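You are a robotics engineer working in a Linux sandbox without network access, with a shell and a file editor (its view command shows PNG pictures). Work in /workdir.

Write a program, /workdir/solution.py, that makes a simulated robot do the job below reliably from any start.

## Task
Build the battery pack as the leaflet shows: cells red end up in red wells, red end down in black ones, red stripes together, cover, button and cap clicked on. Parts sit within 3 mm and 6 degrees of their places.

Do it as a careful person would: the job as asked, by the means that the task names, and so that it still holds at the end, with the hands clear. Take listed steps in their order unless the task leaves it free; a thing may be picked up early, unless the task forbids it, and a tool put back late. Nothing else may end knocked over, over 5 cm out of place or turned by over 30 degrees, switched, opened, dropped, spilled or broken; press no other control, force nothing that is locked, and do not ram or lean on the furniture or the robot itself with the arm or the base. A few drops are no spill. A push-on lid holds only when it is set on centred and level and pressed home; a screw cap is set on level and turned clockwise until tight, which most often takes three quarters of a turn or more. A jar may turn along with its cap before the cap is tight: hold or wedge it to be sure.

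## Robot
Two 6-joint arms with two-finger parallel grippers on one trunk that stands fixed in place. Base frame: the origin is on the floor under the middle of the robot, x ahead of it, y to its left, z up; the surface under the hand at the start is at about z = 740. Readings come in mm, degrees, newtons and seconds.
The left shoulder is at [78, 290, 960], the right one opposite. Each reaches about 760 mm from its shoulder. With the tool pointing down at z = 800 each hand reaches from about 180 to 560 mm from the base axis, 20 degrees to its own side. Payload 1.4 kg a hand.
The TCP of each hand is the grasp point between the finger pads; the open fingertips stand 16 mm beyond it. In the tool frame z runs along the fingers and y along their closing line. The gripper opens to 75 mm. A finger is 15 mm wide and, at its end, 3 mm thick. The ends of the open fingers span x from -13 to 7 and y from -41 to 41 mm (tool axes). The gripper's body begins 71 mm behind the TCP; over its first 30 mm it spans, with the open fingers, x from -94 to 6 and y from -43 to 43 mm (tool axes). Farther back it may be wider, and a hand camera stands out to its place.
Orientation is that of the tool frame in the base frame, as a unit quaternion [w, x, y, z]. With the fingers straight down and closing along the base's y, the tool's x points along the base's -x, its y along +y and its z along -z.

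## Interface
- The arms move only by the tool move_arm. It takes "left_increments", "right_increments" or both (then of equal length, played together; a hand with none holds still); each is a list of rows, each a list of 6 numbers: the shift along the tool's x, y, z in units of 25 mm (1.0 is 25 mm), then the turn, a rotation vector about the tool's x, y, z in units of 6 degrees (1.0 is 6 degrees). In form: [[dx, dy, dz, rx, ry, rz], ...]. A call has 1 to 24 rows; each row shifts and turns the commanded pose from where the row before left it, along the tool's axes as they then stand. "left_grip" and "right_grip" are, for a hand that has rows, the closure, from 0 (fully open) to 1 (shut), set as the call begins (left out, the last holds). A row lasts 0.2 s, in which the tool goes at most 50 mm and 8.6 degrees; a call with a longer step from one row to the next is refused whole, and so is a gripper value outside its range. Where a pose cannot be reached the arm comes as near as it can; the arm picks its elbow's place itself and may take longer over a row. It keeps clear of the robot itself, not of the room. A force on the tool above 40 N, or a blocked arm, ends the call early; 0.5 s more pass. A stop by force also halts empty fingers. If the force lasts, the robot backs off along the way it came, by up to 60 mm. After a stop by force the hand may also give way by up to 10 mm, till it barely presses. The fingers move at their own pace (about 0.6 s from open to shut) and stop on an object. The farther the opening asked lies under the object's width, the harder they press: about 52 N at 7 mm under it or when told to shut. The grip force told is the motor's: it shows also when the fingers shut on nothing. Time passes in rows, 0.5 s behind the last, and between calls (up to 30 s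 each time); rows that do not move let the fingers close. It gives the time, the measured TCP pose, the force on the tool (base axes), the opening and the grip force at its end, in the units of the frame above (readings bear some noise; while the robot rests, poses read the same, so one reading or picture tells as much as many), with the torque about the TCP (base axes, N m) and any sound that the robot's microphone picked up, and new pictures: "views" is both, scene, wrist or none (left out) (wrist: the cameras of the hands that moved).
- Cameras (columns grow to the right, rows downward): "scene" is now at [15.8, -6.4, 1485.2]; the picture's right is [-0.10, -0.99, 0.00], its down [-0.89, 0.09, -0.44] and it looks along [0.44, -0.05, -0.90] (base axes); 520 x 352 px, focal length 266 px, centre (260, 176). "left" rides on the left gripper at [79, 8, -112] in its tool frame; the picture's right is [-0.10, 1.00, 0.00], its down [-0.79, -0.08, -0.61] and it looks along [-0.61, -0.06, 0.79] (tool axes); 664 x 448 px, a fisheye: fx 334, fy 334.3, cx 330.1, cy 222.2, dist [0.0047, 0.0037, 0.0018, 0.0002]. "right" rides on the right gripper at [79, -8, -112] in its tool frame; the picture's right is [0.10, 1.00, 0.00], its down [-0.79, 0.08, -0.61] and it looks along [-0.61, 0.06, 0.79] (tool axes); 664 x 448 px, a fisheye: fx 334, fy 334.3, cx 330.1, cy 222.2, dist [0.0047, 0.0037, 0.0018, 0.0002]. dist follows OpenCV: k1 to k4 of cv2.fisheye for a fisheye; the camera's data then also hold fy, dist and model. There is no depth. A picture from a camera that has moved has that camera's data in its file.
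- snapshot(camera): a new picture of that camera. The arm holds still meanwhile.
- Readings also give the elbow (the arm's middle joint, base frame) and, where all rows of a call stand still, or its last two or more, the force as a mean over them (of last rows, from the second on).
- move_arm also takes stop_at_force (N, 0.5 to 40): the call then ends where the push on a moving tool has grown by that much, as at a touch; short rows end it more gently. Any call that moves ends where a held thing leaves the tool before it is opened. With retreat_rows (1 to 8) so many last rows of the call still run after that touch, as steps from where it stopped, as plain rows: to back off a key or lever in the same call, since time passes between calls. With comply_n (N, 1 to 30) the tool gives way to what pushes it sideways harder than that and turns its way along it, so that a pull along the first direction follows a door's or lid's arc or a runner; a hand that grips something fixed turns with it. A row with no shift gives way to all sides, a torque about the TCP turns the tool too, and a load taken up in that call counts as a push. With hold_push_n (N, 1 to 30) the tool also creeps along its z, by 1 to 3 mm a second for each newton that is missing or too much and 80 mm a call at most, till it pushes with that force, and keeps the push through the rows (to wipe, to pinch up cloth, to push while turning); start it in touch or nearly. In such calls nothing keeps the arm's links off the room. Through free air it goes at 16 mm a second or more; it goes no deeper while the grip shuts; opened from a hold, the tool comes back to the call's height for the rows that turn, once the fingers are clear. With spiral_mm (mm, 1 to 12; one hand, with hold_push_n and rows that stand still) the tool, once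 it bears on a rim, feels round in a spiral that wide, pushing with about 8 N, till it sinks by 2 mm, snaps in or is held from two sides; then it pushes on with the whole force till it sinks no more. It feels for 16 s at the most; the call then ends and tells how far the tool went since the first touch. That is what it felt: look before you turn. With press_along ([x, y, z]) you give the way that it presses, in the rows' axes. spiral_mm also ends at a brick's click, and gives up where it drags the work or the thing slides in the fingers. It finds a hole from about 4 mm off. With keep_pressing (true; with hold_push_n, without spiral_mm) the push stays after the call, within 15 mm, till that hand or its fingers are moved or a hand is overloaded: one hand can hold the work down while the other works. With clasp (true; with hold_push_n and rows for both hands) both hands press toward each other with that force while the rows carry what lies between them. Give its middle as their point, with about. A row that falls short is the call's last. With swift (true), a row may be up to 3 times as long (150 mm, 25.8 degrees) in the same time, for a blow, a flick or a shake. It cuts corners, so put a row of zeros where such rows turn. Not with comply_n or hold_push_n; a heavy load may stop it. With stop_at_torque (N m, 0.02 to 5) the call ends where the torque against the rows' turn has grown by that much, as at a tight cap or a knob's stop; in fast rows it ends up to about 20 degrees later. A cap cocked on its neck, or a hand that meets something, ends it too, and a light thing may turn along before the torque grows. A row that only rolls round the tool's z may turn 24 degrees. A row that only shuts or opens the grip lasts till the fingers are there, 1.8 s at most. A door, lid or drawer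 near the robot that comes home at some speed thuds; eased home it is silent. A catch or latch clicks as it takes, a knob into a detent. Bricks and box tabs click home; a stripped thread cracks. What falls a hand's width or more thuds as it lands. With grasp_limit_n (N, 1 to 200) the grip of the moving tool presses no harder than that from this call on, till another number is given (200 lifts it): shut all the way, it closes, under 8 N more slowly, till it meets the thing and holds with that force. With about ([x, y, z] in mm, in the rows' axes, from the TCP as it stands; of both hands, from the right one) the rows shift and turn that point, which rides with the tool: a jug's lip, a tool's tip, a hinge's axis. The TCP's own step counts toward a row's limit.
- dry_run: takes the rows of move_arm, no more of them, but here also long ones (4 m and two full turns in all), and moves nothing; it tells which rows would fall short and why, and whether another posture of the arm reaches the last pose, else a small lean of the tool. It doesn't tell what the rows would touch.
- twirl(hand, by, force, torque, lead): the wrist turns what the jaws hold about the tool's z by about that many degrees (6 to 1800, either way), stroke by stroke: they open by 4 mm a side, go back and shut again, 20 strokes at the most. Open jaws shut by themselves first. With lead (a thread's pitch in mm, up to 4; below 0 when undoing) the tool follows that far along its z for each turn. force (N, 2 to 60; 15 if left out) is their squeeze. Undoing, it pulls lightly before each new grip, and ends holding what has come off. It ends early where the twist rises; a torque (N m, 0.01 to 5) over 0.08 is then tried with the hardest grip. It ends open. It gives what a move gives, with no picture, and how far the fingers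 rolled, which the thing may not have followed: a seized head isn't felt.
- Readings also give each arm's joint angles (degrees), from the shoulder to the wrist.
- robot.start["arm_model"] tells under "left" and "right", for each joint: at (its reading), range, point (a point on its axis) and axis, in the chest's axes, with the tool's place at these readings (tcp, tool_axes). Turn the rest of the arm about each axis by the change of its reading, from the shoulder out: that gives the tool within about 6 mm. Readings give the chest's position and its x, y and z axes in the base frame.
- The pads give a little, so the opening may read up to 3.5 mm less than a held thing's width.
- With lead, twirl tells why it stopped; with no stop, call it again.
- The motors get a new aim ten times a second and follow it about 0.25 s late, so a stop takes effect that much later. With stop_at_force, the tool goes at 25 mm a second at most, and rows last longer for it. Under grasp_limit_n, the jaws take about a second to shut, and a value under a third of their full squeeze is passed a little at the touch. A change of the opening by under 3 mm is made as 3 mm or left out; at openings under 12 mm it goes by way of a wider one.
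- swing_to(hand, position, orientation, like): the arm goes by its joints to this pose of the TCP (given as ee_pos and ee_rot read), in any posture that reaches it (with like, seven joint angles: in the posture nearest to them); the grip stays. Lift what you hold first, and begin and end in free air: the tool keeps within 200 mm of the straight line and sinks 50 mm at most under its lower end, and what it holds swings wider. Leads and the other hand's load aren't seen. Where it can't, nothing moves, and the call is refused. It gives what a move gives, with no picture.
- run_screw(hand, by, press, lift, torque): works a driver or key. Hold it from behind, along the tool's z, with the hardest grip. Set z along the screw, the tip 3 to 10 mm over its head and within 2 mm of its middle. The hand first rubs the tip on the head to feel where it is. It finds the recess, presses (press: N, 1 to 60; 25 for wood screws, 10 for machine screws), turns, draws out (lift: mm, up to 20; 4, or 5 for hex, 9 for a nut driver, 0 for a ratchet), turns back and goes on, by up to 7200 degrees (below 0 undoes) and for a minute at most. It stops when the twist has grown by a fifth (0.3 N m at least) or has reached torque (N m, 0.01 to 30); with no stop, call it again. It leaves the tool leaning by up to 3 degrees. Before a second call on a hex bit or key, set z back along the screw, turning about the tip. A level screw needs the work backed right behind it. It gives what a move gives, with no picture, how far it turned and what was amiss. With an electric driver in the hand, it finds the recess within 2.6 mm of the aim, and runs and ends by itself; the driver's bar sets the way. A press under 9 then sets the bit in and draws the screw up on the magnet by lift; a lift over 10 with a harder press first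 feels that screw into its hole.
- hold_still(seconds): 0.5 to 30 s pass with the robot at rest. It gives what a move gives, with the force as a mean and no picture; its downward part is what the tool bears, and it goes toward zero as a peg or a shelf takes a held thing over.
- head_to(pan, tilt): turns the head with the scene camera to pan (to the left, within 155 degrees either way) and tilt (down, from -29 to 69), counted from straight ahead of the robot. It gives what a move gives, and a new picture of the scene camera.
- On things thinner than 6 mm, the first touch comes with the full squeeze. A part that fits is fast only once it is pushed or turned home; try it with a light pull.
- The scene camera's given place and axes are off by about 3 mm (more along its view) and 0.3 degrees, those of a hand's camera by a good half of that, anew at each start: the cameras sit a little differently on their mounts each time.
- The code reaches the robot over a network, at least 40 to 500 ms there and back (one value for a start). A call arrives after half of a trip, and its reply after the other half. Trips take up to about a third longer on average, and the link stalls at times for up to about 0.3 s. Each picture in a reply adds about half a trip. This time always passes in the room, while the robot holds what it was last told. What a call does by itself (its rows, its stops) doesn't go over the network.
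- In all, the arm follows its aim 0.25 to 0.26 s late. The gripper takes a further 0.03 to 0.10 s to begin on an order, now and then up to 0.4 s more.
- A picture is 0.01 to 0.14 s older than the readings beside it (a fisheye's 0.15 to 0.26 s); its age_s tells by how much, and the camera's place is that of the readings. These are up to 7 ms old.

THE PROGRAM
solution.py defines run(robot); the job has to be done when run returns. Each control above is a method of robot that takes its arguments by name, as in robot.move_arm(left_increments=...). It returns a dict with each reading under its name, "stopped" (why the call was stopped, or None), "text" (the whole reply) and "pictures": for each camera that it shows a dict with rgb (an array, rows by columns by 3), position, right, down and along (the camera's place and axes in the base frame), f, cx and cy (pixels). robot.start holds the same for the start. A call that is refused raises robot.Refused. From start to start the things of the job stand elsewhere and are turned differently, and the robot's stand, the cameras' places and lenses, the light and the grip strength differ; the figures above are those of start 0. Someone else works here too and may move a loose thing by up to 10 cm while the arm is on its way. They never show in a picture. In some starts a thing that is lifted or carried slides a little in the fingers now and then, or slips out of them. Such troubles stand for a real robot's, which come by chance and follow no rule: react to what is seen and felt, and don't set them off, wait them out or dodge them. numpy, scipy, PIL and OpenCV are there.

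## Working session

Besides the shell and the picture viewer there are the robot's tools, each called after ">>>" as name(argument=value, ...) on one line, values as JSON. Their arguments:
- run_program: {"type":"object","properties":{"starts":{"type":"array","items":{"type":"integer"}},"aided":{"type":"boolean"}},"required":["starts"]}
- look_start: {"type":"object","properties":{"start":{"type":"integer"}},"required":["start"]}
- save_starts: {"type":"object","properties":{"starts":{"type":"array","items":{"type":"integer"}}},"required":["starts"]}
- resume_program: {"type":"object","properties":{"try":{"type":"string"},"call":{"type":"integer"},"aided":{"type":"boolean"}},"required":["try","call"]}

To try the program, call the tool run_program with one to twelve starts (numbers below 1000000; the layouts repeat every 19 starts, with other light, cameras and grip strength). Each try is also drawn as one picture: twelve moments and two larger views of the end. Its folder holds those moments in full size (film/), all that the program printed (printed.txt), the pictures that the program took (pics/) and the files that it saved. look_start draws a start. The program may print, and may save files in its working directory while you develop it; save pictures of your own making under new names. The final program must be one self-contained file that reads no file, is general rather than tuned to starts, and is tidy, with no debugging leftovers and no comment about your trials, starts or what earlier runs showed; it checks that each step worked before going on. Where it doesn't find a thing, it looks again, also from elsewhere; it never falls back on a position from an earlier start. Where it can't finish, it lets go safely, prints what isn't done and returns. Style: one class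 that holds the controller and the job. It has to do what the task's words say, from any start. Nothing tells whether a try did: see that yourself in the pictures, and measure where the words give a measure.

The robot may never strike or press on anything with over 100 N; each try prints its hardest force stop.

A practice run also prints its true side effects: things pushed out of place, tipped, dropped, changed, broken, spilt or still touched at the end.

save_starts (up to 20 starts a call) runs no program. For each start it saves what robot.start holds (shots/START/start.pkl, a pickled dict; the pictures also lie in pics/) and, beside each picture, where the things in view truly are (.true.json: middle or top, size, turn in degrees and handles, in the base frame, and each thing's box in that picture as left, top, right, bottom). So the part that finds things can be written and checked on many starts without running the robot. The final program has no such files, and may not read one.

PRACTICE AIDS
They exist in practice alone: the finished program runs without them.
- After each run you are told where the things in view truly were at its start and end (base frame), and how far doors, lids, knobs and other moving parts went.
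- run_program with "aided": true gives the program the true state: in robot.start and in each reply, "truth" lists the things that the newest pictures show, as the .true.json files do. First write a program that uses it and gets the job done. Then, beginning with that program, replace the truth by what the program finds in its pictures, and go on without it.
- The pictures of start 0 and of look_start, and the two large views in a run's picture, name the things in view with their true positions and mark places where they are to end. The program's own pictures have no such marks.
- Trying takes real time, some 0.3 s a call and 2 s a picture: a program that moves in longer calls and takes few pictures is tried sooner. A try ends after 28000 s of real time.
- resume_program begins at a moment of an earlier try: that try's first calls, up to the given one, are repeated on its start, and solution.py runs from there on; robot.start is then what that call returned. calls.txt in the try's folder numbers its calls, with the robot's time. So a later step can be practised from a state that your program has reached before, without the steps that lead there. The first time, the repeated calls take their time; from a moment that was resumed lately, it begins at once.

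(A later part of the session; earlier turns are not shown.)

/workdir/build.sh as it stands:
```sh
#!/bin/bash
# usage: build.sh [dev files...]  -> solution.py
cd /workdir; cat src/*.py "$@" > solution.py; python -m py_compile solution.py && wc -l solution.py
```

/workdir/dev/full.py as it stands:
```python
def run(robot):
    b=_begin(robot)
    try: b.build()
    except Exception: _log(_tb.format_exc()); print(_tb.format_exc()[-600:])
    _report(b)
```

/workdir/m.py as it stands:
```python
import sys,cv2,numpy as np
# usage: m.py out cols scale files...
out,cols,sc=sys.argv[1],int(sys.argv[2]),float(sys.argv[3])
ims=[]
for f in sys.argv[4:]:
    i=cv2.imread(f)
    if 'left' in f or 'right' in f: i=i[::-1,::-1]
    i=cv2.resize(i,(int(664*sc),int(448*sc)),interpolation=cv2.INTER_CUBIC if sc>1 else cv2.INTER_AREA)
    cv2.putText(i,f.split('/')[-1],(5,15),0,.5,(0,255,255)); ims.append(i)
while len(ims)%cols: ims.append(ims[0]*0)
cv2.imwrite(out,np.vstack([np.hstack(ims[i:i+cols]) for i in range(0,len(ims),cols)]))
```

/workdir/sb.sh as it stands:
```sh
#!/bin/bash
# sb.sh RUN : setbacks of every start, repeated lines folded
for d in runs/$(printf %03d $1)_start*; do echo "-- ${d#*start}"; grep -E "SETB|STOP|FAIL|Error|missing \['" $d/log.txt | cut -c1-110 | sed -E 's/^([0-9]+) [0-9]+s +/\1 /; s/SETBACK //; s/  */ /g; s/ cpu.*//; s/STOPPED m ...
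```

```bash
cd /workdir && cat src/a_geom.py src/b_solid.py src/d_vision.py
```

```text
"""Builds the battery pack of the leaflet with two arms and their hand cameras.

Every part is a small solid model. Pictures are matched to these models by colour and by edges, which gives
the true pose of the hand, of the part to take, of the part in the fingers and of the pack built so far.
A planner picks the hand, the grasp and any stops on the way for a new grip; after each placing a picture
tells whether the part sits. Lengths are in mm, angles in degrees, poses are 4 x 4 matrices in the base frame.
"""
import cv2
import numpy as np
from scipy.spatial import ConvexHull
from scipy.spatial.transform import Rotation


class Record:
    """A bundle of named values."""

    def __init__(self, **values):
        vars(self).update(values)


# ---------------------------------------------------------------- poses (single, or arrays of them)

UP = np.array([0.0, 0.0, 1.0])


def pose(position=(0, 0, 0), rotation=np.eye(3)):
    T = np.zeros(np.broadcast_shapes(np.shape(position)[:-1], np.shape(rotation)[:-2]) + (4, 4))
    T[..., :3, :3], T[..., :3, 3], T[..., 3, 3] = rotation, position, 1
    return T


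def shift(x=0.0, y=0.0, z=0.0):
    return pose(np.stack(np.broadcast_arrays(x, y, z), -1))


def turn(axis, angle):
    i, j = {"x": (1, 2), "y": (2, 0), "z": (0, 1)}[axis]
    T = pose(np.zeros(np.shape(angle) + (3,)))
    T[..., i, i] = T[..., j, j] = np.cos(np.radians(angle))
    T[..., j, i] = np.sin(np.radians(angle))
    T[..., i, j] = -T[..., j, i]
    return T


def inv(T):
    back = np.swapaxes(T[..., :3, :3], -1, -2)
    return pose(-(back @ T[..., :3, 3:])[..., 0], back)


def apply(T, points):
    points = np.asarray(points, float)
    return points @ np.swapaxes(T[..., :3, :3], -1, -2) + (T[..., None, :3, 3] if points.ndim > 1 else T[..., :3, 3])


def length(v):
    return np.linalg.norm(v, axis=-1)


def unit(v):
    return v / (length(v)[..., None] + 1e-12)


def angle_between(a, b):
    return np.degrees(np.arccos(np.clip((unit(a) * unit(b)).sum(-1), -1, 1)))


def heading(v):
    return np.degrees(np.arctan2(v[..., 1], v[..., 0]))


def moved(T, twist):
    """T shifted by a twist's first three numbers and turned about its own origin by the rest, in base axes."""
    twist = np.asarray(twist, float)
    turned = Rotation.from_rotvec(np.radians(twist[..., 3:])).as_matrix() @ T[..., :3, :3]
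    return pose(T[..., :3, 3] + twist[..., :3], turned)


def twist_between(A, B):
    """The twist that takes pose A to pose B."""
    turned = Rotation.from_matrix(B[..., :3, :3] @ np.swapaxes(A[..., :3, :3], -1, -2)).as_rotvec()
    return np.concatenate([B[..., :3, 3] - A[..., :3, 3], np.degrees(turned)], -1)


def line_between(A, B, step, turn_step=6.0):
    """Poses from just after A to B, evenly spaced."""
    twist = twist_between(A, B)
    count = int(np.ceil(max(length(twist[:3]) / step, length(twist[3:]) / turn_step, 1e-6)))
    return moved(A, np.outer(np.arange(1, count + 1) / count, twist))


def spread(*sigmas, axes=np.eye(4), lever=(0, 0, 0)):
    """The covariance of a twist whose sigmas are given along the axes of a pose, felt at the end of a lever."""
    both = np.kron(np.eye(2), axes[:3, :3])
    both[:3, 3:] = np.radians(np.cross(axes[:3, :3].T, lever).T)
    return both @ np.diag(np.square(np.array(sigmas, float))) @ both.T


# ---------------------------------------------------------------- solid models

SIDE_LIGHT = np.array([0.58, 0.54, 0.45])  # on an upright face, as a share of the light on a level one


def rect(long, wide, radius=0.0, at=(0, 0)):
    """A rectangle's outline, anticlockwise, with rounded corners if a radius is given."""
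    angles = np.radians([0, 22.5, 45, 67.5, 90] if radius else [0])
    return np.array([(at[0] + sx * (long / 2 - radius) + radius * np.cos(a + k * np.pi / 2),
                      at[1] + sy * (wide / 2 - radius) + radius * np.sin(a + k * np.pi / 2))
                     for k, (sx, sy) in enumerate([(1, 1), (-1, 1), (-1, -1), (1, -1)]) for a in angles])


def disc(diameter, at=(0, 0), sides=20):
    angles = np.arange(sides) * 2 * np.pi / sides
    return np.c_[np.cos(angles), np.sin(angles)] * diameter / (1 + np.cos(np.pi / sides)) + at


def loft(low, high, colour, holes=(), shiny=False):
    """The convex solid between two outlines of equally many points, less its convex holes."""
    n, corners = len(low), np.vstack([low, high])
    middle = corners.mean(0)
    low_next, high_next = np.roll(low, -1, 0), np.roll(high, -1, 0)
    normals = np.vstack([np.cross(high_next - low, high - low_next),
                         np.cross(low - middle, low_next - middle).sum(0),
                         np.cross(high - middle, high_next - middle).sum(0)])
    on_face = np.vstack([low, low[0], high[0]])
    normals = unit(normals) * np.sign(((on_face - middle) * normals).sum(1))[:, None]
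    side = np.arange(n)
    return Record(normals=normals, offsets=(corners @ normals.T).max(0), corners=corners, middle=middle,
                  radius=np.linalg.norm(corners - middle, axis=1).max(), colour=np.array(colour, float),
                  holes=holes, shiny=shiny, painted=False,
                  starts=np.vstack([low, high, low]), ends=np.vstack([low_next, high_next, high]),
                  faces=np.c_[np.r_[side, side, side], np.r_[[n] * n, [n + 1] * n, (side - 1) % n]])


def prism(outline, z0, z1, colour, holes=(), shiny=False, frame=np.eye(4)):
    low, high = (apply(frame, np.c_[outline, np.full(len(outline), z)]) for z in (z0, z1))
    return loft(low, high, colour, holes, shiny)


def patch(outline, z, colour, shiny=False, frame=np.eye(4)):
    """A mark painted on a face."""
    mark = prism(outline, z - 0.05, z + 0.05, colour, shiny=shiny, frame=frame)
    top = slice(len(outline), 2 * len(outline))
    mark.starts, mark.ends, mark.faces, mark.painted = mark.starts[top], mark.ends[top], mark.faces[top], True
    return mark


def side_patches(outline, half_width, colour):
    """The same mark on both long sides; the outline is given in x and z."""
    return [patch(outline * [1, s], half_width, colour, frame=turn("x", 90 * s)) for s in (1, -1)]


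def model(solids, step=2.0, **facts):
    """A rigid thing made of solids, with points strung along all their edges."""
    columns = []
    for solid in solids:
        for piece in (solid, *solid.holes):
            along = piece.ends - piece.starts
            counts = np.ceil(np.linalg.norm(along, axis=1) / step - 0.377).astype(int)
            edge = np.repeat(np.arange(len(counts)), counts)
            share = np.concatenate([(np.arange(n) + 0.5) / max(n, 1) for n in counts])
            columns.append((piece.starts[edge] + along[edge] * share[:, None], unit(along)[edge],
                            piece.normals[piece.faces[edge]], np.full(len(edge), piece is not solid)))
    points, tangents, normals, hollow = (np.concatenate(c) for c in zip(*columns))
    corners = np.vstack([s.corners for s in solids])
    low, high = corners.min(0), corners.max(0)
    return Record(solids=solids, points=points, tangents=tangents, normals=normals, hollow=hollow,
                  corners=corners, low=low, high=high, middle=(low + high) / 2,
                  radius=np.linalg.norm(high - low) / 2, **facts)


def near_ray(origin, rays, middle, radius):
    way = middle - origin
    reach = way @ way - radius ** 2
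    return np.flatnonzero(rays @ way > np.sqrt(reach)) if reach > 0 else np.arange(len(rays))


def crossing(solid, origin, rays):
    """Where rays enter and leave a convex solid, and by which faces."""
    slope = rays @ solid.normals.T
    slope[slope == 0] = 1e-12
    t = (solid.offsets - solid.normals @ origin) / slope
    entering, leaving = np.where(slope < 0, t, -np.inf), np.where(slope > 0, t, np.inf)
    face_in, face_out, rows = entering.argmax(1), leaving.argmin(1), np.arange(len(rays))
    return entering[rows, face_in], leaving[rows, face_out], face_in, face_out


def cast(things, origin, rays, favoured=0):
    """What the rays meet first: its distance, index among the things, shaded colour and shine.

    The first so many things are favoured: they show even where they sink a little into the others.
    """
    n = len(rays)
    hit = Record(depth=np.full(n, np.inf), thing=np.full(n, -1), colour=np.full((n, 3), 90.0),
                 shiny=np.zeros(n, bool))
    for index, thing in enumerate(things):
        near = near_ray(origin, rays, apply(thing.pose, thing.model.middle), thing.model.radius)
        if not len(near):
            continue
        start, local = apply(inv(thing.pose), origin), rays[near] @ thing.pose[:3, :3]
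        slack = 4.0 * (index >= favoured) * (hit.thing >= 0) * (hit.thing < favoured)
        for solid in thing.model.solids:
            k = near_ray(start, local, solid.middle, solid.radius)
            if not len(k):
                continue
            t, end, face, _ = crossing(solid, start, local[k])
            keep = (t < end) & (t > 0) & (t < hit.depth[near[k]])
            k, t, end = k[keep], t[keep], end[keep]
            normal, colour = solid.normals[face[keep]], np.tile(solid.colour, (len(k), 1))
            for hole in solid.holes:
                h = near_ray(start, local[k], hole.middle, hole.radius)
                t0, t1, _, face = crossing(hole, start, local[k[h]])
                inside = (t0 <= t[h] + 0.5) & (t[h] < t1) & (t0 < t1)
                h = h[inside]
                t[h], normal[h], colour[h] = t1[inside], -hole.normals[face[inside]], hole.colour
            keep = (t < end) & (t < hit.depth[near[k]] - slack[near[k]])
            k = near[k[keep]]
            sky = np.clip(normal[keep] @ thing.pose[2, :3], -0.3, 1)[:, None]
            hit.depth[k], hit.thing[k], hit.shiny[k] = t[keep], index, solid.shiny
            hit.colour[k] = colour[keep] * (sky + (1 - sky) * SIDE_LIGHT)
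    return hit


# ---------------------------------------------------------------- pictures

def make_view(picture, camera_pose=None):
    """A picture with its lens and camera pose; x of that pose is right, y down, z ahead."""
    if camera_pose is None:
        axes = Rotation.from_matrix(np.array([picture["right"], picture["down"], picture["along"]]).T)
        camera_pose = pose(picture["position"], axes.as_matrix())
    fisheye = picture.get("model") == "fisheye"
    return Record(rgb=np.asarray(picture["rgb"], np.uint8), pose=camera_pose, gain=np.ones(3, np.float32),
                  focal=np.array([picture["f"], picture.get("fy", picture["f"])]),
                  centre=np.array([picture["cx"], picture["cy"]]) - (0.0 if fisheye else 0.5),
                  dist=np.array(picture["dist"]) if fisheye else None, blockers=[])


def lens_factor(view, theta):
    k, t2 = view.dist, theta * theta
    return 1 + t2 * (k[0] + t2 * (k[1] + t2 * (k[2] + t2 * k[3])))


def project(view, points):
    p = (points - view.pose[:3, 3]) @ view.pose[:3, :3]
    if view.dist is None:
        scale = 1 / np.maximum(p[..., 2], 1.0)
    else:
        r = np.hypot(p[..., 0], p[..., 1]) + 1e-9
        theta = np.arctan2(r, p[..., 2])
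        scale = theta * lens_factor(view, np.minimum(theta, 1.5)) / r
    return p[..., :2] * scale[..., None] * view.focal + view.centre


def rays_through(view, pixels):
    p = (pixels - view.centre) / view.focal
    if view.dist is None:
        return unit(np.c_[p, np.ones(len(p))]) @ view.pose[:3, :3].T
    theta = r = np.hypot(p[:, 0], p[:, 1]) + 1e-9
    for _ in range(4):
        theta = r / lens_factor(view, theta)
    return np.c_[p * (np.sin(theta) / r)[:, None], np.cos(theta)] @ view.pose[:3, :3].T


def in_picture(view, pixels, border=3):
    height, width = view.rgb.shape[:2]
    inside = ((pixels > border) & (pixels < [width - 1 - border, height - 1 - border])).all(-1)
    return inside & (np.linalg.norm(pixels - view.centre, axis=-1) < 1.06 * view.focal[0]
                     if view.dist is not None else True)


def sample(image, pixels):
    """The image's values at pixels given as an array of two axes."""
    pixels = pixels.astype(np.float32)
    return cv2.remap(image, pixels[..., 0], pixels[..., 1], cv2.INTER_LINEAR, borderMode=cv2.BORDER_REPLICATE)


def smoothed(view, sigma):
    return cv2.GaussianBlur(view.rgb.astype(np.float32), (0, 0), sigma) * view.gain


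def expected_edges(view, targets, others, favoured=True, most=900):
    """The edges of the targets that this view should show, with the change of colour across each."""
    eye, parts = view.pose[:3, 3], []
    for index, thing in enumerate(targets):
        m = thing.model
        facing = np.einsum("nij,nj->ni", m.normals, unit(apply(inv(thing.pose), eye) - m.points)) > 0
        sharp = (m.normals[:, 0] * m.normals[:, 1]).sum(1) < 0.7
        k = np.flatnonzero((facing[:, 0] != facing[:, 1]) & (sharp | ~m.hollow) | sharp & (facing[:, 0] | m.hollow))
        parts.append((apply(thing.pose, m.points[k]), m.tangents[k] @ thing.pose[:3, :3].T,
                      np.full(len(k), index), sharp[k]))
    points, tangents, owner, sharp = (np.concatenate(c) for c in zip(*parts))
    pixels = project(view, points)
    along = project(view, points + 0.1 * tangents) - pixels
    along_share = np.linalg.norm(along, axis=1) * np.linalg.norm(points - eye, axis=1) / (0.1 * view.focal[0])
    k = np.flatnonzero(in_picture(view, pixels) & (along_share > 0.2))
    if len(k) > 3 * most:
        k = np.sort(np.random.default_rng(0).choice(k, 3 * most, replace=False))
    points, pixels, owner, sharp, across = points[k], pixels[k], owner[k], sharp[k], unit(along[k])[:, ::-1] * [1, -1]
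    things = [*targets, *others, *view.blockers]
    offsets = np.array([-1.5, -0.1, 0.1, 1.5])[:, None, None]
    hit = cast(things, eye, rays_through(view, (pixels + offsets * across).reshape(-1, 2)), len(targets) * favoured)
    depth, met, colour = hit.depth.reshape(4, -1), hit.thing.reshape(4, -1), hit.colour.reshape(4, -1, 3)
    gap = depth - np.linalg.norm(points - eye, axis=1)
    own = ((met[1:3] == owner) & (abs(gap[1:3]) < np.where(sharp, 1, 5) + depth[1:3].clip(0, 2000) / 250)).any(0)
    free = ((met == owner) | (gap > -4)).all(0)
    change, shiny = colour[3] - colour[0], hit.shiny.reshape(4, -1)[[0, 3]].any(0)
    contrast = np.linalg.norm(change, axis=1) / (np.linalg.norm(colour[3] + colour[0], axis=1) / 2 + 60)
    is_edge = np.linalg.norm(colour[2] - colour[1], axis=1) > 0.4 * np.linalg.norm(change, axis=1)
    k = np.flatnonzero(own & free & is_edge & (contrast > 0.09))
    return Record(points=points[k], pixels=pixels[k], across=across[k], change=unit(change[k]), shiny=shiny[k],
                  contrast=contrast[k], view=view)


def edge_motion(edges, pivot):
    """How the edges' pixels move with a twist of their things about the pivot."""
    view, arm = edges.view, edges.points - pivot
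    by_shift = np.stack([project(view, edges.points + 0.01 * e) - edges.pixels for e in np.eye(3)], -1) / 0.01
    return np.concatenate([by_shift, np.radians(np.cross(arm[:, None], by_shift))], -1)


def edge_strength(edges, slope, brightness):
    """How well colour slopes, one row for each edge point, agree with the expected change."""
    size = np.linalg.norm(slope, axis=-1)
    agreed = np.maximum(np.einsum("nkc,nc->nk", slope, edges.change), 0.25 * size)
    return np.where(edges.shiny[:, None], size, agreed) / (brightness + 60)


def edge_candidates(edges, reach):
    """The three likeliest places of each edge point along its normal: offsets and weights."""
    steps = np.arange(-reach - 1, reach + 1.1, 0.5)
    image, along = smoothed(edges.view, 0.6), edges.across[:, None, ::-1] * [1, -1]
    line = edges.pixels[:, None] + steps[:, None] * edges.across[:, None]
    profile = sum(sample(image, line + s * along) for s in (-1, 0, 1)) / 3
    slope = (profile[:, 3:] - profile[:, :-3]) / 1.5
    score = edge_strength(edges, slope, np.linalg.norm(profile[:, 3:] + profile[:, :-3], axis=-1) / 2)
    raw = np.linalg.norm(slope, axis=-1)
    raw = np.where(edges.shiny[:, None], raw, np.maximum(np.einsum("nkc,nc->nk", slope, edges.change), 0.25 * raw))
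    before, here, after = raw[:, :-2], raw[:, 1:-1], raw[:, 2:]
    peak = np.where((here > before) & (here >= after), score[:, 1:-1], 0)
    fine = 0.25 * (before - after) / np.minimum(before - 2 * here + after, -1e-6)
    best = np.argsort(-peak, 1)[:, :3]
    offset = np.take_along_axis(steps[2:-3] + 0.25 + fine, best, 1)
    strength = np.take_along_axis(peak, best, 1)
    usual = 0.012 + 0.06 * np.minimum(edges.contrast, 1)[:, None]
    return offset, strength ** 2 / (strength ** 2 + usual ** 2)


def rough_twist(all_edges, motions, centre, cov, rounds=4, count=700):
    """The twist, drawn from the given spread, that lays most edges on slopes of their pictures."""
    rng, root = np.random.default_rng(0), np.linalg.cholesky(cov + 1e-9 * np.eye(6))
    best, width = np.zeros(6), 1.0
    wobble = np.sqrt(np.mean(np.concatenate([((m @ root) ** 2).sum((1, 2)) for m in motions])))
    for _ in range(rounds):
        draws = best + width * rng.standard_normal((count, 6)) * (np.arange(count) > 0)[:, None]
        score = -0.01 * (draws ** 2).sum(1) * sum(min(len(m), 250) for m in motions) / 6
        sigma = float(np.clip(wobble * width / 6, 1.0, 4.0))
        for edges, motion in zip(all_edges, motions):
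            k = np.unique(np.linspace(0, len(motion) - 1, 250).astype(int))
            image = smoothed(edges.view, sigma)
            at = edges.pixels[k, None] + np.einsum("nij,kj->nki", motion[k], centre + draws @ root.T)
            a, b = (sample(image, at + s * sigma * edges.across[k, None]) for s in (-1, 1))
            strength = edge_strength(Record(change=edges.change[k], shiny=edges.shiny[k]), b - a,
                                     np.linalg.norm(a + b, axis=-1) / 2)
            score += (strength / (strength + 0.04 + 0.25 * edges.contrast[k, None])).sum(0)
        best, width = draws[score.argmax()], width * 0.45
    return centre + root @ best


def fit_twist(find_edges, start, cov, sign=1, search=False, reaches=(5, 3)):
    """Refines a pose by edges. find_edges(pose) lists the edges expected in each view at that pose.

    sign is 1 for the pose of a thing and -1 for that of the camera. The result tells the pose, what the
    edges alone know of it (information), its covariance and the share of edge points that were met.
    """
    T, prior = start, np.linalg.inv(cov)
    fit = Record(pose=T, information=np.zeros((6, 6)), cov=cov, support=0.0, count=0)
    for reach in ((None,) if search else ()) + tuple(reaches):
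        all_edges = [e for e in find_edges(T) if len(e.points) > 2]
        if not all_edges:
            return fit
        motions = [sign * edge_motion(e, T[:3, 3]) for e in all_edges]
        home = twist_between(T, start)
        if reach is None:
            T = moved(T, rough_twist(all_edges, motions, home, cov))
            continue
        J = np.concatenate([np.einsum("nij,ni->nj", m, e.across) for e, m in zip(all_edges, motions)])
        offset, weight = (np.concatenate(c) for c in zip(*[edge_candidates(e, reach) for e in all_edges]))
        trust = np.concatenate([np.full(len(m), min(1, 60 / len(m)) / 0.5 ** 2) for m in motions])
        step = np.zeros(6)
        for sigma in np.geomspace(reach / 1.6, 0.7, 8):
            share = weight * np.exp(-0.5 * ((offset - (J @ step)[:, None]) / sigma) ** 2)
            total = share.sum(1)
            share = share / (total + 0.05)[:, None] * weight * trust[:, None]
            information = (J * share.sum(1)[:, None]).T @ J
            step = np.linalg.solve(information + prior, J.T @ (share * offset).sum(1) + prior @ home)
        T = moved(T, step)
        met = (weight * (abs(offset - (J @ step)[:, None]) < 1.2)).max(1)
        fit = Record(pose=T, information=information, cov=np.linalg.inv(information + prior),
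                     support=float(met.mean()), count=len(met))
    return fit


def fit_things(things, views, others, cov, search=False, reaches=(5, 3)):
    """The pose of a thing, and of any that move with it, from views whose cameras are known."""
    middle = things[0].pose @ pose(things[0].model.middle)

    def find_edges(T):
        trial = [thing(t.model, T @ inv(middle) @ t.pose) for t in things]
        return [expected_edges(v, trial, others) for v in views]

    fit = fit_twist(find_edges, middle, cov, 1, search, reaches)
    fit.pose = fit.pose @ pose(-things[0].model.middle)
    return fit


def from_elsewhere(view, T):
    """The view with another guess of its camera's pose. What blocks the view rides with the camera."""
    blockers = [thing(b.model, T @ inv(view.pose) @ b.pose) for b in view.blockers]
    return Record(**{**vars(view), "pose": T, "blockers": blockers})


def fit_camera(view, marks, others, cov, search=False, reaches=(5, 3)):
    """The pose of a camera from things whose poses are known."""
    return fit_twist(lambda T: [expected_edges(from_elsewhere(view, T), marks, others, favoured=False)],
                     view.pose, cov, -1, search, reaches)
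```

```bash
cd /workdir && ./build.sh dev/log.py dev/full.py
```

```text
2263 solution.py
```

>>> run_program(starts=[134,135,136,137,138,140,142,143,145,146,149,151])

```text
start 134: the program ran to its end; ended at 773 s after 284 calls; force stops 0; side effects: none; picture: runs/035_start134/film.png
truly, at the start (base frame, mm): cell cradle middle [189.0, 378.0, 759.0], turned 90.0 degrees; lithium cell middle [188.0, 138.0, 772.0], turned -107.0 degrees; lithium cell middle [338.0, 184.0, 784.0], turned -90.0 degrees; lithium cell middle [284.0, 234.0, 784.0], turned -90.0 degrees; lithium cell middle [338.0, 234.0, 784.0], turned -90.0 degrees; lithium cell middle [284.0, 284.0, 784.0], turned -90.0 degrees; lithium cell middle [418.0, 289.0, 784.0], turned 145.0 degrees; lithium cell middle [284.0, 334.0, 784.0], turned -90.0 degrees; lithium cell middle [338.0, 334.0, 784.0], turned -90.0 degrees; lithium cell middle [284.0, 429.0, 784.0], turned -139.0 degrees; lithium cell middle [338.0, 384.0, 784.0], turned -90.0 degrees; contact carrier middle [466.0, -209.0, 767.0], turned 18.0 degrees; narrow bus bar middle [344.0, -338.0, 759.0], turned -168.0 degrees; wide bus bar middle [331.0, -273.0, 759.0], turned -1.0 degrees; wide bus bar middle [338.0, -185.0, 759.0], turned 31.0 degrees; circuit board middle [271.0, -121.0, 770.0], turned -90.0 degrees
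truly, at the end (base frame, mm): cell cradle middle [386.0, 45.0, 767.0], turned -90.0 degrees; lithium cell middle [375.0, 88.0, 789.0], turned 126.0 degrees; lithium cell middle [397.0, 88.0, 789.0], turned 100.0 degrees; contact carrier middle [386.0, 45.0, 828.0], turned -89.0 degrees; narrow bus bar middle [385.0, 88.0, 831.0], turned -89.0 degrees; circuit board middle [386.0, 44.0, 847.0], turned -89.0 degrees; pack cover middle [386.0, 44.0, 811.0], turned -90.0 degrees; latch button middle [387.0, 2.0, 857.0], turned 90.0 degrees; terminal cap middle [386.0, 55.0, 855.0], turned 90.0 degrees; teal t-shirt middle [513.0, -502.0, 784.0], its own corners (two of the hem, then the upper outer ends) [[521.0, -596.0, 743.0], [494.0, -492.0, 742.0], [642.0, -583.0, 752.0], [454.0, -571.0, 741.0]], the middle of its top edge [545.0, -392.0, 744.0], 12% lying open; battery parts board middle [356.0, 44.0, 755.0], turned -90.0 degrees
END with 19

start 135: the program ran to its end; ended at 1022 s after 369 calls; force stops 0; side effects: none; picture: runs/035_start135/film.png
truly, at the start (base frame, mm): cell cradle middle [562.0, 344.0, 764.0], turned 127.0 degrees; lithium cell middle [434.0, 234.0, 784.0], turned -90.0 degrees; lithium cell middle [488.0, 234.0, 784.0], turned -90.0 degrees; lithium cell middle [434.0, 284.0, 784.0], turned -90.0 degrees; lithium cell middle [488.0, 284.0, 784.0], turned -90.0 degrees; lithium cell middle [434.0, 334.0, 784.0], turned -90.0 degrees; lithium cell middle [488.0, 334.0, 784.0], turned -90.0 degrees; lithium cell middle [434.0, 384.0, 784.0], turned -90.0 degrees; lithium cell middle [488.0, 384.0, 784.0], turned -90.0 degrees; lithium cell middle [366.0, 507.0, 772.0], turned 150.0 degrees; lithium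 cell middle [488.0, 434.0, 784.0], turned -90.0 degrees; contact carrier middle [620.0, 21.0, 767.0], turned 78.0 degrees; narrow bus bar middle [544.0, -134.0, 759.0], turned 138.0 degrees; wide bus bar middle [598.0, -77.0, 759.0], turned 65.0 degrees; wide bus bar middle [476.0, -171.0, 759.0], turned -113.0 degrees; circuit board middle [421.0, -71.0, 770.0], turned -90.0 degrees
truly, at the end (base frame, mm): circuit board middle [536.0, 94.0, 847.0], turned -90.0 degrees; pack cover middle [536.0, 95.0, 811.0], turned -90.0 degrees; latch button middle [536.0, 53.0, 857.0], turned 90.0 degrees; terminal cap middle [536.0, 106.0, 855.0], turned -89.0 degrees
END with 19

start 136: the program ran to its end; ended at 798 s after 293 calls; force stops 0; side effects: none; picture: runs/035_start136/film.png
truly, at the start (base frame, mm): cell cradle middle [509.0, 109.0, 764.0], turned -17.0 degrees; lithium cell middle [334.0, 134.0, 784.0], turned -90.0 degrees; lithium cell middle [388.0, 134.0, 784.0], turned -90.0 degrees; lithium cell middle [334.0, 184.0, 784.0], turned -90.0 degrees; lithium cell middle [449.0, 202.0, 784.0], turned 136.0 degrees; lithium cell middle [334.0, 234.0, 784.0], turned -90.0 degrees; lithium cell middle [388.0, 234.0, 784.0], turned -90.0 degrees; lithium cell middle [334.0, 284.0, 784.0], turned -90.0 degrees; lithium cell middle [388.0, 284.0, 784.0], turned -90.0 degrees; lithium cell middle [329.0, 362.0, 784.0], turned 84.0 degrees; lithium cell middle [388.0, 334.0, 784.0], turned -90.0 degrees; contact carrier middle [515.0, -218.0, 767.0], turned -13.0 degrees; narrow bus bar middle [480.0, -137.0, 759.0], turned 127.0 degrees; wide bus bar middle [313.0, -331.0, 759.0], turned -74.0 degrees; wide bus bar middle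 [479.0, -396.0, 759.0], turned 20.0 degrees; circuit board middle [321.0, -171.0, 770.0], turned -90.0 degrees
truly, at the end (base frame, mm): cell cradle middle [437.0, -7.0, 767.0], turned -90.0 degrees; lithium cell middle [447.0, -50.0, 789.0], turned -111.0 degrees; lithium cell middle [448.0, -28.0, 789.0], turned -138.0 degrees; lithium cell middle [426.0, 15.0, 789.0], turned -114.0 degrees; lithium cell middle [448.0, 37.0, 789.0], turned 57.0 degrees; lithium cell middle [426.0, -49.0, 789.0], turned -72.0 degrees; lithium cell middle [448.0, -7.0, 789.0], turned -168.0 degrees; lithium cell middle [448.0, 15.0, 789.0], turned -178.0 degrees; lithium cell middle [426.0, -7.0, 789.0], turned -135.0 degrees; lithium cell middle [426.0, 36.0, 789.0], turned 19.0 degrees; lithium cell middle [426.0, -28.0, 789.0], turned -135.0 degrees; contact carrier middle [437.0, -6.0, 828.0], turned -90.0 degrees; narrow bus bar middle [438.0, 36.0, 831.0], turned 90.0 degrees; wide bus bar middle [438.0, 4.0, 831.0], turned 91.0 degrees; wide bus bar middle [437.0, -38.0, 831.0], turned 90.0 degrees; circuit board middle [437.0, -6.0, 847.0], turned -90.0 degrees
END with 19

start 137: the program ran to its end; ended at 752 s after 264 calls; force stops 0; side effects: none; picture: runs/035_start137/film.png
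truly, at the start (base frame, mm): cell cradle middle [464.0, -22.0, 764.0], turned -77.0 degrees; lithium cell middle [284.0, 84.0, 784.0], turned -90.0 degrees; lithium cell middle [338.0, 84.0, 784.0], turned -90.0 degrees; lithium cell middle [284.0, 134.0, 784.0], turned -90.0 degrees; lithium cell middle [366.0, 129.0, 784.0], turned -63.0 degrees; lithium cell middle [284.0, 184.0, 784.0], turned -90.0 degrees; lithium cell middle [338.0, 184.0, 784.0], turned -90.0 degrees; lithium cell middle [284.0, 234.0, 784.0], turned -90.0 degrees; lithium cell middle [422.0, 231.0, 784.0], turned -28.0 degrees; lithium cell middle [288.0, 370.0, 772.0], turned 131.0 degrees; lithium cell middle [338.0, 284.0, 784.0], turned -90.0 degrees; contact carrier middle [354.0, -439.0, 767.0], turned -88.0 degrees; narrow bus bar middle [533.0, -295.0, 747.0], turned 91.0 degrees; wide bus bar middle [291.0, -120.0, 759.0], turned -159.0 degrees; wide bus bar middle [465.0, -184.0, 759.0], turned -91.0 degrees; circuit board middle [271.0, -221.0, 770.0], turned -90.0 degrees
truly, at the end (base frame, mm): cell cradle middle [385.0, -55.0, 767.0], turned -90.0 degrees; lithium cell middle [396.0, -98.0, 789.0], turned -121.0 degrees; lithium cell middle [396.0, -77.0, 789.0], turned -53.0 degrees; lithium cell middle [375.0, -77.0, 789.0], turned -92.0 degrees; lithium cell middle [396.0, -55.0, 789.0], turned -124.0 degrees; lithium cell middle [375.0, -55.0, 789.0], turned -110.0 degrees; lithium cell middle [375.0, -98.0, 789.0], turned -74.0 degrees; lithium cell middle [374.0, -34.0, 789.0], turned -101.0 degrees; lithium cell middle [396.0, -12.0, 789.0], turned -103.0 degrees; lithium cell middle [374.0, -12.0, 789.0], turned 54.0 degrees; lithium cell middle [396.0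, -34.0, 789.0], turned 180.0 degrees; contact carrier middle [385.0, -55.0, 828.0], turned -89.0 degrees; wide bus bar middle [386.0, -86.0, 831.0], turned -89.0 degrees; wide bus bar middle [386.0, -43.0, 831.0], turned 91.0 degrees; circuit board middle [386.0, -55.0, 847.0], turned -89.0 degrees; pack cover middle [386.0, -56.0, 811.0], turned -89.0 degrees
END with 19

start 138: the program ran to its end; ended at 1671 s after 549 calls; force stops 0; side effects: none; picture: runs/035_start138/film.png
truly, at the start (base frame, mm): cell cradle middle [552.0, 181.0, 764.0], turned 119.0 degrees; lithium cell middle [384.0, 184.0, 784.0], turned -90.0 degrees; lithium cell middle [438.0, 184.0, 784.0], turned -90.0 degrees; lithium cell middle [384.0, 234.0, 784.0], turned -90.0 degrees; lithium cell middle [470.0, 231.0, 784.0], turned -98.0 degrees; lithium cell middle [335.0, 274.0, 784.0], turned 59.0 degrees; lithium cell middle [438.0, 284.0, 784.0], turned -90.0 degrees; lithium cell middle [384.0, 334.0, 784.0], turned -90.0 degrees; lithium cell middle [438.0, 334.0, 784.0], turned -90.0 degrees; lithium cell middle [360.0, 432.0, 784.0], turned 14.0 degrees; lithium cell middle [438.0, 384.0, 784.0], turned -90.0 degrees; contact carrier middle [486.0, -125.0, 767.0], turned 23.0 degrees; narrow bus bar middle [337.0, -352.0, 759.0], turned -115.0 degrees; wide bus bar middle [333.0, -236.0, 759.0], turned -88.0 degrees; wide bus bar middle [331.0, -294.0, 759.0], turned -52.0 degrees; circuit board middle [371.0, -121.0, 770.0], turned -90.0 degrees
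truly, at the end (base frame, mm): circuit board middle [486.0, 45.0, 847.0], turned -90.0 degrees; pack cover middle [487.0, 44.0, 811.0], turned -89.0 degrees; latch button middle [487.0, 2.0, 857.0], turned 90.0 degrees; terminal cap middle [487.0, 55.0, 855.0], turned 0.0 degrees
END with 19

start 140: the program ran to its end; ended at 919 s after 325 calls; force stops 0; side effects: none; picture: runs/035_start140/film.png
truly, at the start (base frame, mm): cell cradle middle [265.0, 31.0, 764.0], turned 108.0 degrees; lithium cell middle [334.0, 134.0, 784.0], turned -90.0 degrees; lithium cell middle [388.0, 134.0, 784.0], turned -90.0 degrees; lithium cell middle [334.0, 184.0, 784.0], turned -90.0 degrees; lithium cell middle [388.0, 184.0, 784.0], turned -90.0 degrees; lithium cell middle [237.0, 209.0, 772.0], turned -177.0 degrees; lithium cell middle [416.0, 220.0, 784.0], turned -30.0 degrees; lithium cell middle [334.0, 284.0, 784.0], turned -90.0 degrees; lithium cell middle [449.0, 287.0, 784.0], turned 162.0 degrees; lithium cell middle [346.0, 436.0, 749.0], turned 180.0 degrees; lithium cell middle [388.0, 334.0, 784.0], turned -90.0 degrees; contact carrier middle [504.0, -149.0, 767.0], turned 83.0 degrees; narrow bus bar middle [444.0, -107.0, 759.0], turned -178.0 degrees; wide bus bar middle [414.0, -196.0, 759.0], turned -90.0 degrees; wide bus bar middle [431.0, -285.0, 759.0], turned 86.0 degrees; circuit board middle [321.0, -171.0, 770.0], turned -90.0 degrees
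truly, at the end (base frame, mm): cell cradle middle [437.0, -5.0, 767.0], turned 90.0 degrees; lithium cell middle [447.0, 38.0, 789.0], turned -147.0 degrees; lithium cell middle [426.0, 38.0, 789.0], turned -14.0 degrees; contact carrier middle [437.0, -6.0, 828.0], turned -89.0 degrees; narrow bus bar middle [438.0, 37.0, 831.0], turned -89.0 degrees; circuit board middle [437.0, -5.0, 847.0], turned -90.0 degrees; pack cover middle [437.0, -6.0, 811.0], turned -90.0 degrees; latch button middle [437.0, -48.0, 857.0], turned -90.0 degrees; terminal cap middle [437.0, 5.0, 855.0], turned 0.0 degrees
END with 19

start 142: the program ran to its end; ended at 816 s after 281 calls; force stops 0; side effects: none; picture: runs/035_start142/film.png
truly, at the start (base frame, mm): cell cradle middle [640.0, 188.0, 764.0], turned 89.0 degrees; lithium cell middle [434.0, 84.0, 784.0], turned -90.0 degrees; lithium cell middle [488.0, 84.0, 784.0], turned -90.0 degrees; lithium cell middle [434.0, 134.0, 784.0], turned -90.0 degrees; lithium cell middle [488.0, 134.0, 784.0], turned -90.0 degrees; lithium cell middle [402.0, 179.0, 784.0], turned 72.0 degrees; lithium cell middle [532.0, 189.0, 784.0], turned -98.0 degrees; lithium cell middle [434.0, 234.0, 784.0], turned -90.0 degrees; lithium cell middle [488.0, 234.0, 784.0], turned -90.0 degrees; lithium cell middle [436.0, 373.0, 772.0], turned 127.0 degrees; lithium cell middle [488.0, 284.0, 784.0], turned -90.0 degrees; contact carrier middle [611.0, -245.0, 767.0], turned -146.0 degrees; narrow bus bar middle [499.0, -298.0, 759.0], turned 118.0 degrees; wide bus bar middle [516.0, -222.0, 759.0], turned -93.0 degrees; wide bus bar middle [504.0, -383.0, 759.0], turned 113.0 degrees; circuit board middle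 [421.0, -221.0, 770.0], turned -90.0 degrees
truly, at the end (base frame, mm): circuit board middle [537.0, -56.0, 847.0], turned -90.0 degrees; pack cover middle [537.0, -56.0, 811.0], turned -89.0 degrees; latch button middle [537.0, -98.0, 857.0], turned 91.0 degrees; terminal cap middle [536.0, -45.0, 855.0], turned 91.0 degrees
END with 19

start 143: the program ran to its end; ended at 972 s after 302 calls; force stops 0; side effects: none; picture: runs/035_start143/film.png
truly, at the start (base frame, mm): cell cradle middle [450.0, 338.0, 764.0], turned -15.0 degrees; lithium cell middle [246.0, 221.0, 784.0], turned 151.0 degrees; lithium cell middle [338.0, 234.0, 784.0], turned -90.0 degrees; lithium cell middle [284.0, 284.0, 784.0], turned -90.0 degrees; lithium cell middle [338.0, 284.0, 784.0], turned -90.0 degrees; lithium cell middle [284.0, 334.0, 784.0], turned -90.0 degrees; lithium cell middle [338.0, 334.0, 784.0], turned -90.0 degrees; lithium cell middle [284.0, 384.0, 784.0], turned -90.0 degrees; lithium cell middle [338.0, 384.0, 784.0], turned -90.0 degrees; lithium cell middle [250.0, 466.0, 784.0], turned -95.0 degrees; lithium cell middle [338.0, 434.0, 784.0], turned -90.0 degrees; contact carrier middle [530.0, -202.0, 761.0], turned -102.0 degrees; narrow bus bar middle [362.0, -245.0, 759.0], turned -89.0 degrees; wide bus bar middle [300.0, -242.0, 759.0], turned 95.0 degrees; wide bus bar middle [509.0, -34.0, 755.0], turned -177.0 degrees; circuit board middle [271.0, -71.0, 770.0], turned -90.0 degrees
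truly, at the end (base frame, mm): circuit board middle [386.0, 95.0, 847.0], turned -90.0 degrees; pack cover middle [386.0, 95.0, 811.0], turned -90.0 degrees; latch button middle [386.0, 53.0, 857.0], turned -90.0 degrees; terminal cap middle [386.0, 106.0, 855.0], turned -180.0 degrees; battery parts board middle [356.0, 94.0, 755.0], turned -90.0 degrees; teal t-shirt middle [514.0, -452.0, 784.0], its own corners (two of the hem, then the upper outer ends) [[522.0, -546.0, 743.0], [495.0, -441.0, 742.0], [642.0, -533.0, 752.0], [454.0, -521.0, 741.0]], the middle of its top edge [545.0, -342.0, 744.0], 12% lying open; pack bottom shell middle [386.0, 95.0, 759.0], turned -90.0 degrees
END with 19

start 145: the program ran to its end; ended at 909 s after 279 calls; force stops 0; side effects: none; picture: runs/035_start145/film.png
truly, at the start (base frame, mm): cell cradle middle [205.0, 416.0, 763.0], turned 119.0 degrees; lithium cell middle [284.0, 234.0, 784.0], turned -90.0 degrees; lithium cell middle [338.0, 234.0, 784.0], turned -90.0 degrees; lithium cell middle [284.0, 284.0, 784.0], turned -90.0 degrees; lithium cell middle [394.0, 278.0, 784.0], turned 30.0 degrees; lithium cell middle [284.0, 334.0, 784.0], turned -90.0 degrees; lithium cell middle [385.0, 330.0, 784.0], turned -174.0 degrees; lithium cell middle [284.0, 384.0, 784.0], turned -90.0 degrees; lithium cell middle [433.0, 393.0, 784.0], turned -1.0 degrees; lithium cell middle [315.0, 511.0, 772.0], turned 148.0 degrees; lithium cell middle [338.0, 434.0, 784.0], turned -90.0 degrees; contact carrier middle [456.0, -51.0, 767.0], turned 51.0 degrees; narrow bus bar middle [377.0, -289.0, 759.0], turned 157.0 degrees; wide bus bar middle [324.0, 25.0, 759.0], turned 175.0 degrees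; wide bus bar middle [344.0, -234.0, 759.0], turned -5.0 degrees; circuit board middle [271.0, -71.0, 770.0], turned -90.0 degrees
truly, at the end (base frame, mm): pack cover middle [386.0, 94.0, 811.0], turned -90.0 degrees; latch button middle [386.0, 52.0, 857.0], turned -90.0 degrees; terminal cap middle [386.0, 105.0, 855.0], turned -90.0 degrees; battery parts board middle [356.0, 94.0, 755.0], turned -90.0 degrees; teal t-shirt middle [514.0, -452.0, 784.0], its own corners (two of the hem, then the upper outer ends) [[522.0, -546.0, 743.0], [495.0, -441.0, 742.0], [642.0, -533.0, 752.0], [454.0, -521.0, 741.0]], the middle of its top edge [545.0, -342.0, 744.0], 12% lying open; pack bottom shell middle [386.0, 94.0, 759.0], turned -90.0 degrees
END with 19

start 146: the program ran to its end; ended at 923 s after 299 calls; force stops 0; side effects: none; picture: runs/035_start146/film.png
truly, at the start (base frame, mm): cell cradle middle [276.0, 100.0, 764.0], turned 52.0 degrees; lithium cell middle [334.0, 184.0, 784.0], turned -90.0 degrees; lithium cell middle [388.0, 184.0, 784.0], turned -90.0 degrees; lithium cell middle [334.0, 234.0, 784.0], turned -90.0 degrees; lithium cell middle [451.0, 228.0, 784.0], turned -19.0 degrees; lithium cell middle [334.0, 284.0, 784.0], turned -90.0 degrees; lithium cell middle [388.0, 284.0, 784.0], turned -90.0 degrees; lithium cell middle [334.0, 334.0, 784.0], turned -90.0 degrees; lithium cell middle [478.0, 340.0, 784.0], turned -172.0 degrees; lithium cell middle [358.0, 458.0, 772.0], turned -15.0 degrees; lithium cell middle [388.0, 384.0, 784.0], turned -90.0 degrees; contact carrier middle [501.0, -134.0, 767.0], turned -179.0 degrees; narrow bus bar middle [425.0, -84.0, 759.0], turned -74.0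 degrees; wide bus bar middle [305.0, -280.0, 759.0], turned 132.0 degrees; wide bus bar middle [416.0, -347.0, 759.0], turned -144.0 degrees; circuit board middle [321.0, -121.0, 770.0], turned -90.0 degrees
truly, at the end (base frame, mm): circuit board middle [435.0, 45.0, 847.0], turned -90.0 degrees; pack cover middle [436.0, 44.0, 811.0], turned -90.0 degrees; latch button middle [435.0, 2.0, 857.0], turned -91.0 degrees; terminal cap middle [436.0, 55.0, 855.0], turned 0.0 degrees; battery parts board middle [406.0, 44.0, 755.0], turned -90.0 degrees; teal t-shirt middle [564.0, -502.0, 784.0], its own corners (two of the hem, then the upper outer ends) [[572.0, -596.0, 743.0], [545.0, -491.0, 742.0], [692.0, -582.0, 752.0], [504.0, -571.0, 741.0]], the middle of its top edge [595.0, -392.0, 744.0], 12% lying open
END with 19

start 149: the program ran to its end; ended at 800 s after 285 calls; force stops 0; side effects: none; picture: runs/035_start149/film.png
truly, at the start (base frame, mm): cell cradle middle [501.0, 334.0, 764.0], turned -90.0 degrees; lithium cell middle [334.0, 284.0, 784.0], turned -90.0 degrees; lithium cell middle [388.0, 284.0, 784.0], turned -90.0 degrees; lithium cell middle [334.0, 334.0, 784.0], turned -90.0 degrees; lithium cell middle [421.0, 341.0, 784.0], turned -116.0 degrees; lithium cell middle [274.0, 367.0, 784.0], turned 161.0 degrees; lithium cell middle [388.0, 384.0, 784.0], turned -90.0 degrees; lithium cell middle [334.0, 434.0, 784.0], turned -90.0 degrees; lithium cell middle [388.0, 434.0, 784.0], turned -90.0 degrees; lithium cell middle [363.0, 555.0, 772.0], turned -107.0 degrees; lithium cell middle [388.0, 484.0, 784.0], turned -90.0 degrees; contact carrier middle [501.0, -21.0, 767.0], turned -90.0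 degrees; narrow bus bar middle [538.0, 80.0, 759.0], turned 70.0 degrees; wide bus bar middle [291.0, -273.0, 754.0], turned 53.0 degrees; wide bus bar middle [399.0, -223.0, 759.0], turned -116.0 degrees; circuit board middle [321.0, -21.0, 770.0], turned -90.0 degrees
truly, at the end (base frame, mm): pack cover middle [436.0, 145.0, 811.0], turned -90.0 degrees; latch button middle [435.0, 103.0, 857.0], turned -90.0 degrees; terminal cap middle [436.0, 156.0, 855.0], turned -180.0 degrees; battery parts board middle [406.0, 144.0, 755.0], turned -90.0 degrees; pack bottom shell middle [436.0, 145.0, 759.0], turned -90.0 degrees; teal t-shirt middle [564.0, -402.0, 783.0], its own corners (two of the hem, then the upper outer ends) [[572.0, -496.0, 743.0], [545.0, -391.0, 742.0], [692.0, -482.0, 752.0], [504.0, -471.0, 741.0]], the middle of its top edge [595.0, -292.0, 744.0], 12% lying open
END with 19

start 151: the program ran to its end; ended at 943 s after 332 calls; force stops 0; side effects: none; picture: runs/035_start151/film.png
truly, at the start (base frame, mm): cell cradle middle [517.0, 361.0, 764.0], turned 8.0 degrees; lithium cell middle [334.0, 284.0, 784.0], turned -90.0 degrees; lithium cell middle [388.0, 284.0, 784.0], turned -90.0 degrees; lithium cell middle [334.0, 334.0, 784.0], turned -90.0 degrees; lithium cell middle [388.0, 334.0, 784.0], turned -90.0 degrees; lithium cell middle [267.0, 362.0, 784.0], turned -125.0 degrees; lithium cell middle [388.0, 384.0, 784.0], turned -90.0 degrees; lithium cell middle [334.0, 434.0, 784.0], turned -90.0 degrees; lithium cell middle [388.0, 434.0, 784.0], turned -90.0 degrees; lithium cell middle [320.0, 598.0, 749.0], turned 0.0 degrees; lithium cell middle [388.0, 484.0, 784.0], turned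 -90.0 degrees; contact carrier middle [472.0, -21.0, 767.0], turned -54.0 degrees; narrow bus bar middle [378.0, -74.0, 759.0], turned 170.0 degrees; wide bus bar middle [406.0, -157.0, 759.0], turned -40.0 degrees; wide bus bar middle [355.0, -284.0, 747.0], turned -97.0 degrees; circuit board middle [321.0, -21.0, 770.0], turned -90.0 degrees
truly, at the end (base frame, mm): pack cover middle [436.0, 144.0, 811.0], turned -89.0 degrees; latch button middle [437.0, 102.0, 857.0], turned 91.0 degrees; terminal cap middle [436.0, 155.0, 855.0], turned -180.0 degrees; battery parts board middle [406.0, 144.0, 755.0], turned -90.0 degrees; pack bottom shell middle [436.0, 144.0, 759.0], turned -90.0 degrees; teal t-shirt middle [564.0, -402.0, 784.0], its own corners (two of the hem, then the upper outer ends) [[572.0, -496.0, 743.0], [545.0, -391.0, 742.0], [692.0, -482.0, 752.0], [504.0, -471.0, 741.0]], the middle of its top edge [595.0, -292.0, 744.0], 12% lying open
END with 19
```

```bash
cd /workdir; ./sb.sh 35 | cut -c1-150; ls runs/035_start134/film; python m.py v/a.png 4 0.75 $(for s in 134 135 136 137 138 140 142 143 145 146 149 151; do ls runs/035_start$s/film/11_*.png | head -1; done)
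```

```text
-- 134

-- 135
231 the wide bus bar does not sit in its place; 257 the wide bus bar has slid too far; 344 row 11 (right hand): the arm was blocked (hand on something
-- 136

-- 137

-- 138
323 the button did not click; 333 the jaws missed the button; 341 the button is not where it was; 344 SETB checked pack 18 -> 18; 381 the button did n
-- 140
85 row 7 (left hand): the held thing left the tool; 86 the cell slipped out; 211 the narrow bus bar does not go in; 
-- 142

-- 143

-- 145

-- 146
100 row 6 (left hand): the held thing left the tool; 101 the cell slipped out; 
-- 149

-- 151
37 row 5 (left hand): the held thing left the tool; 38 the cell slipped out; 
00_0s.png
01_24s.png
02_57s.png
03_121s.png
04_152s.png
05_194s.png
06_242s.png
07_306s.png
08_386s.png
09_506s.png
10_632s.png
11_773s.png
```

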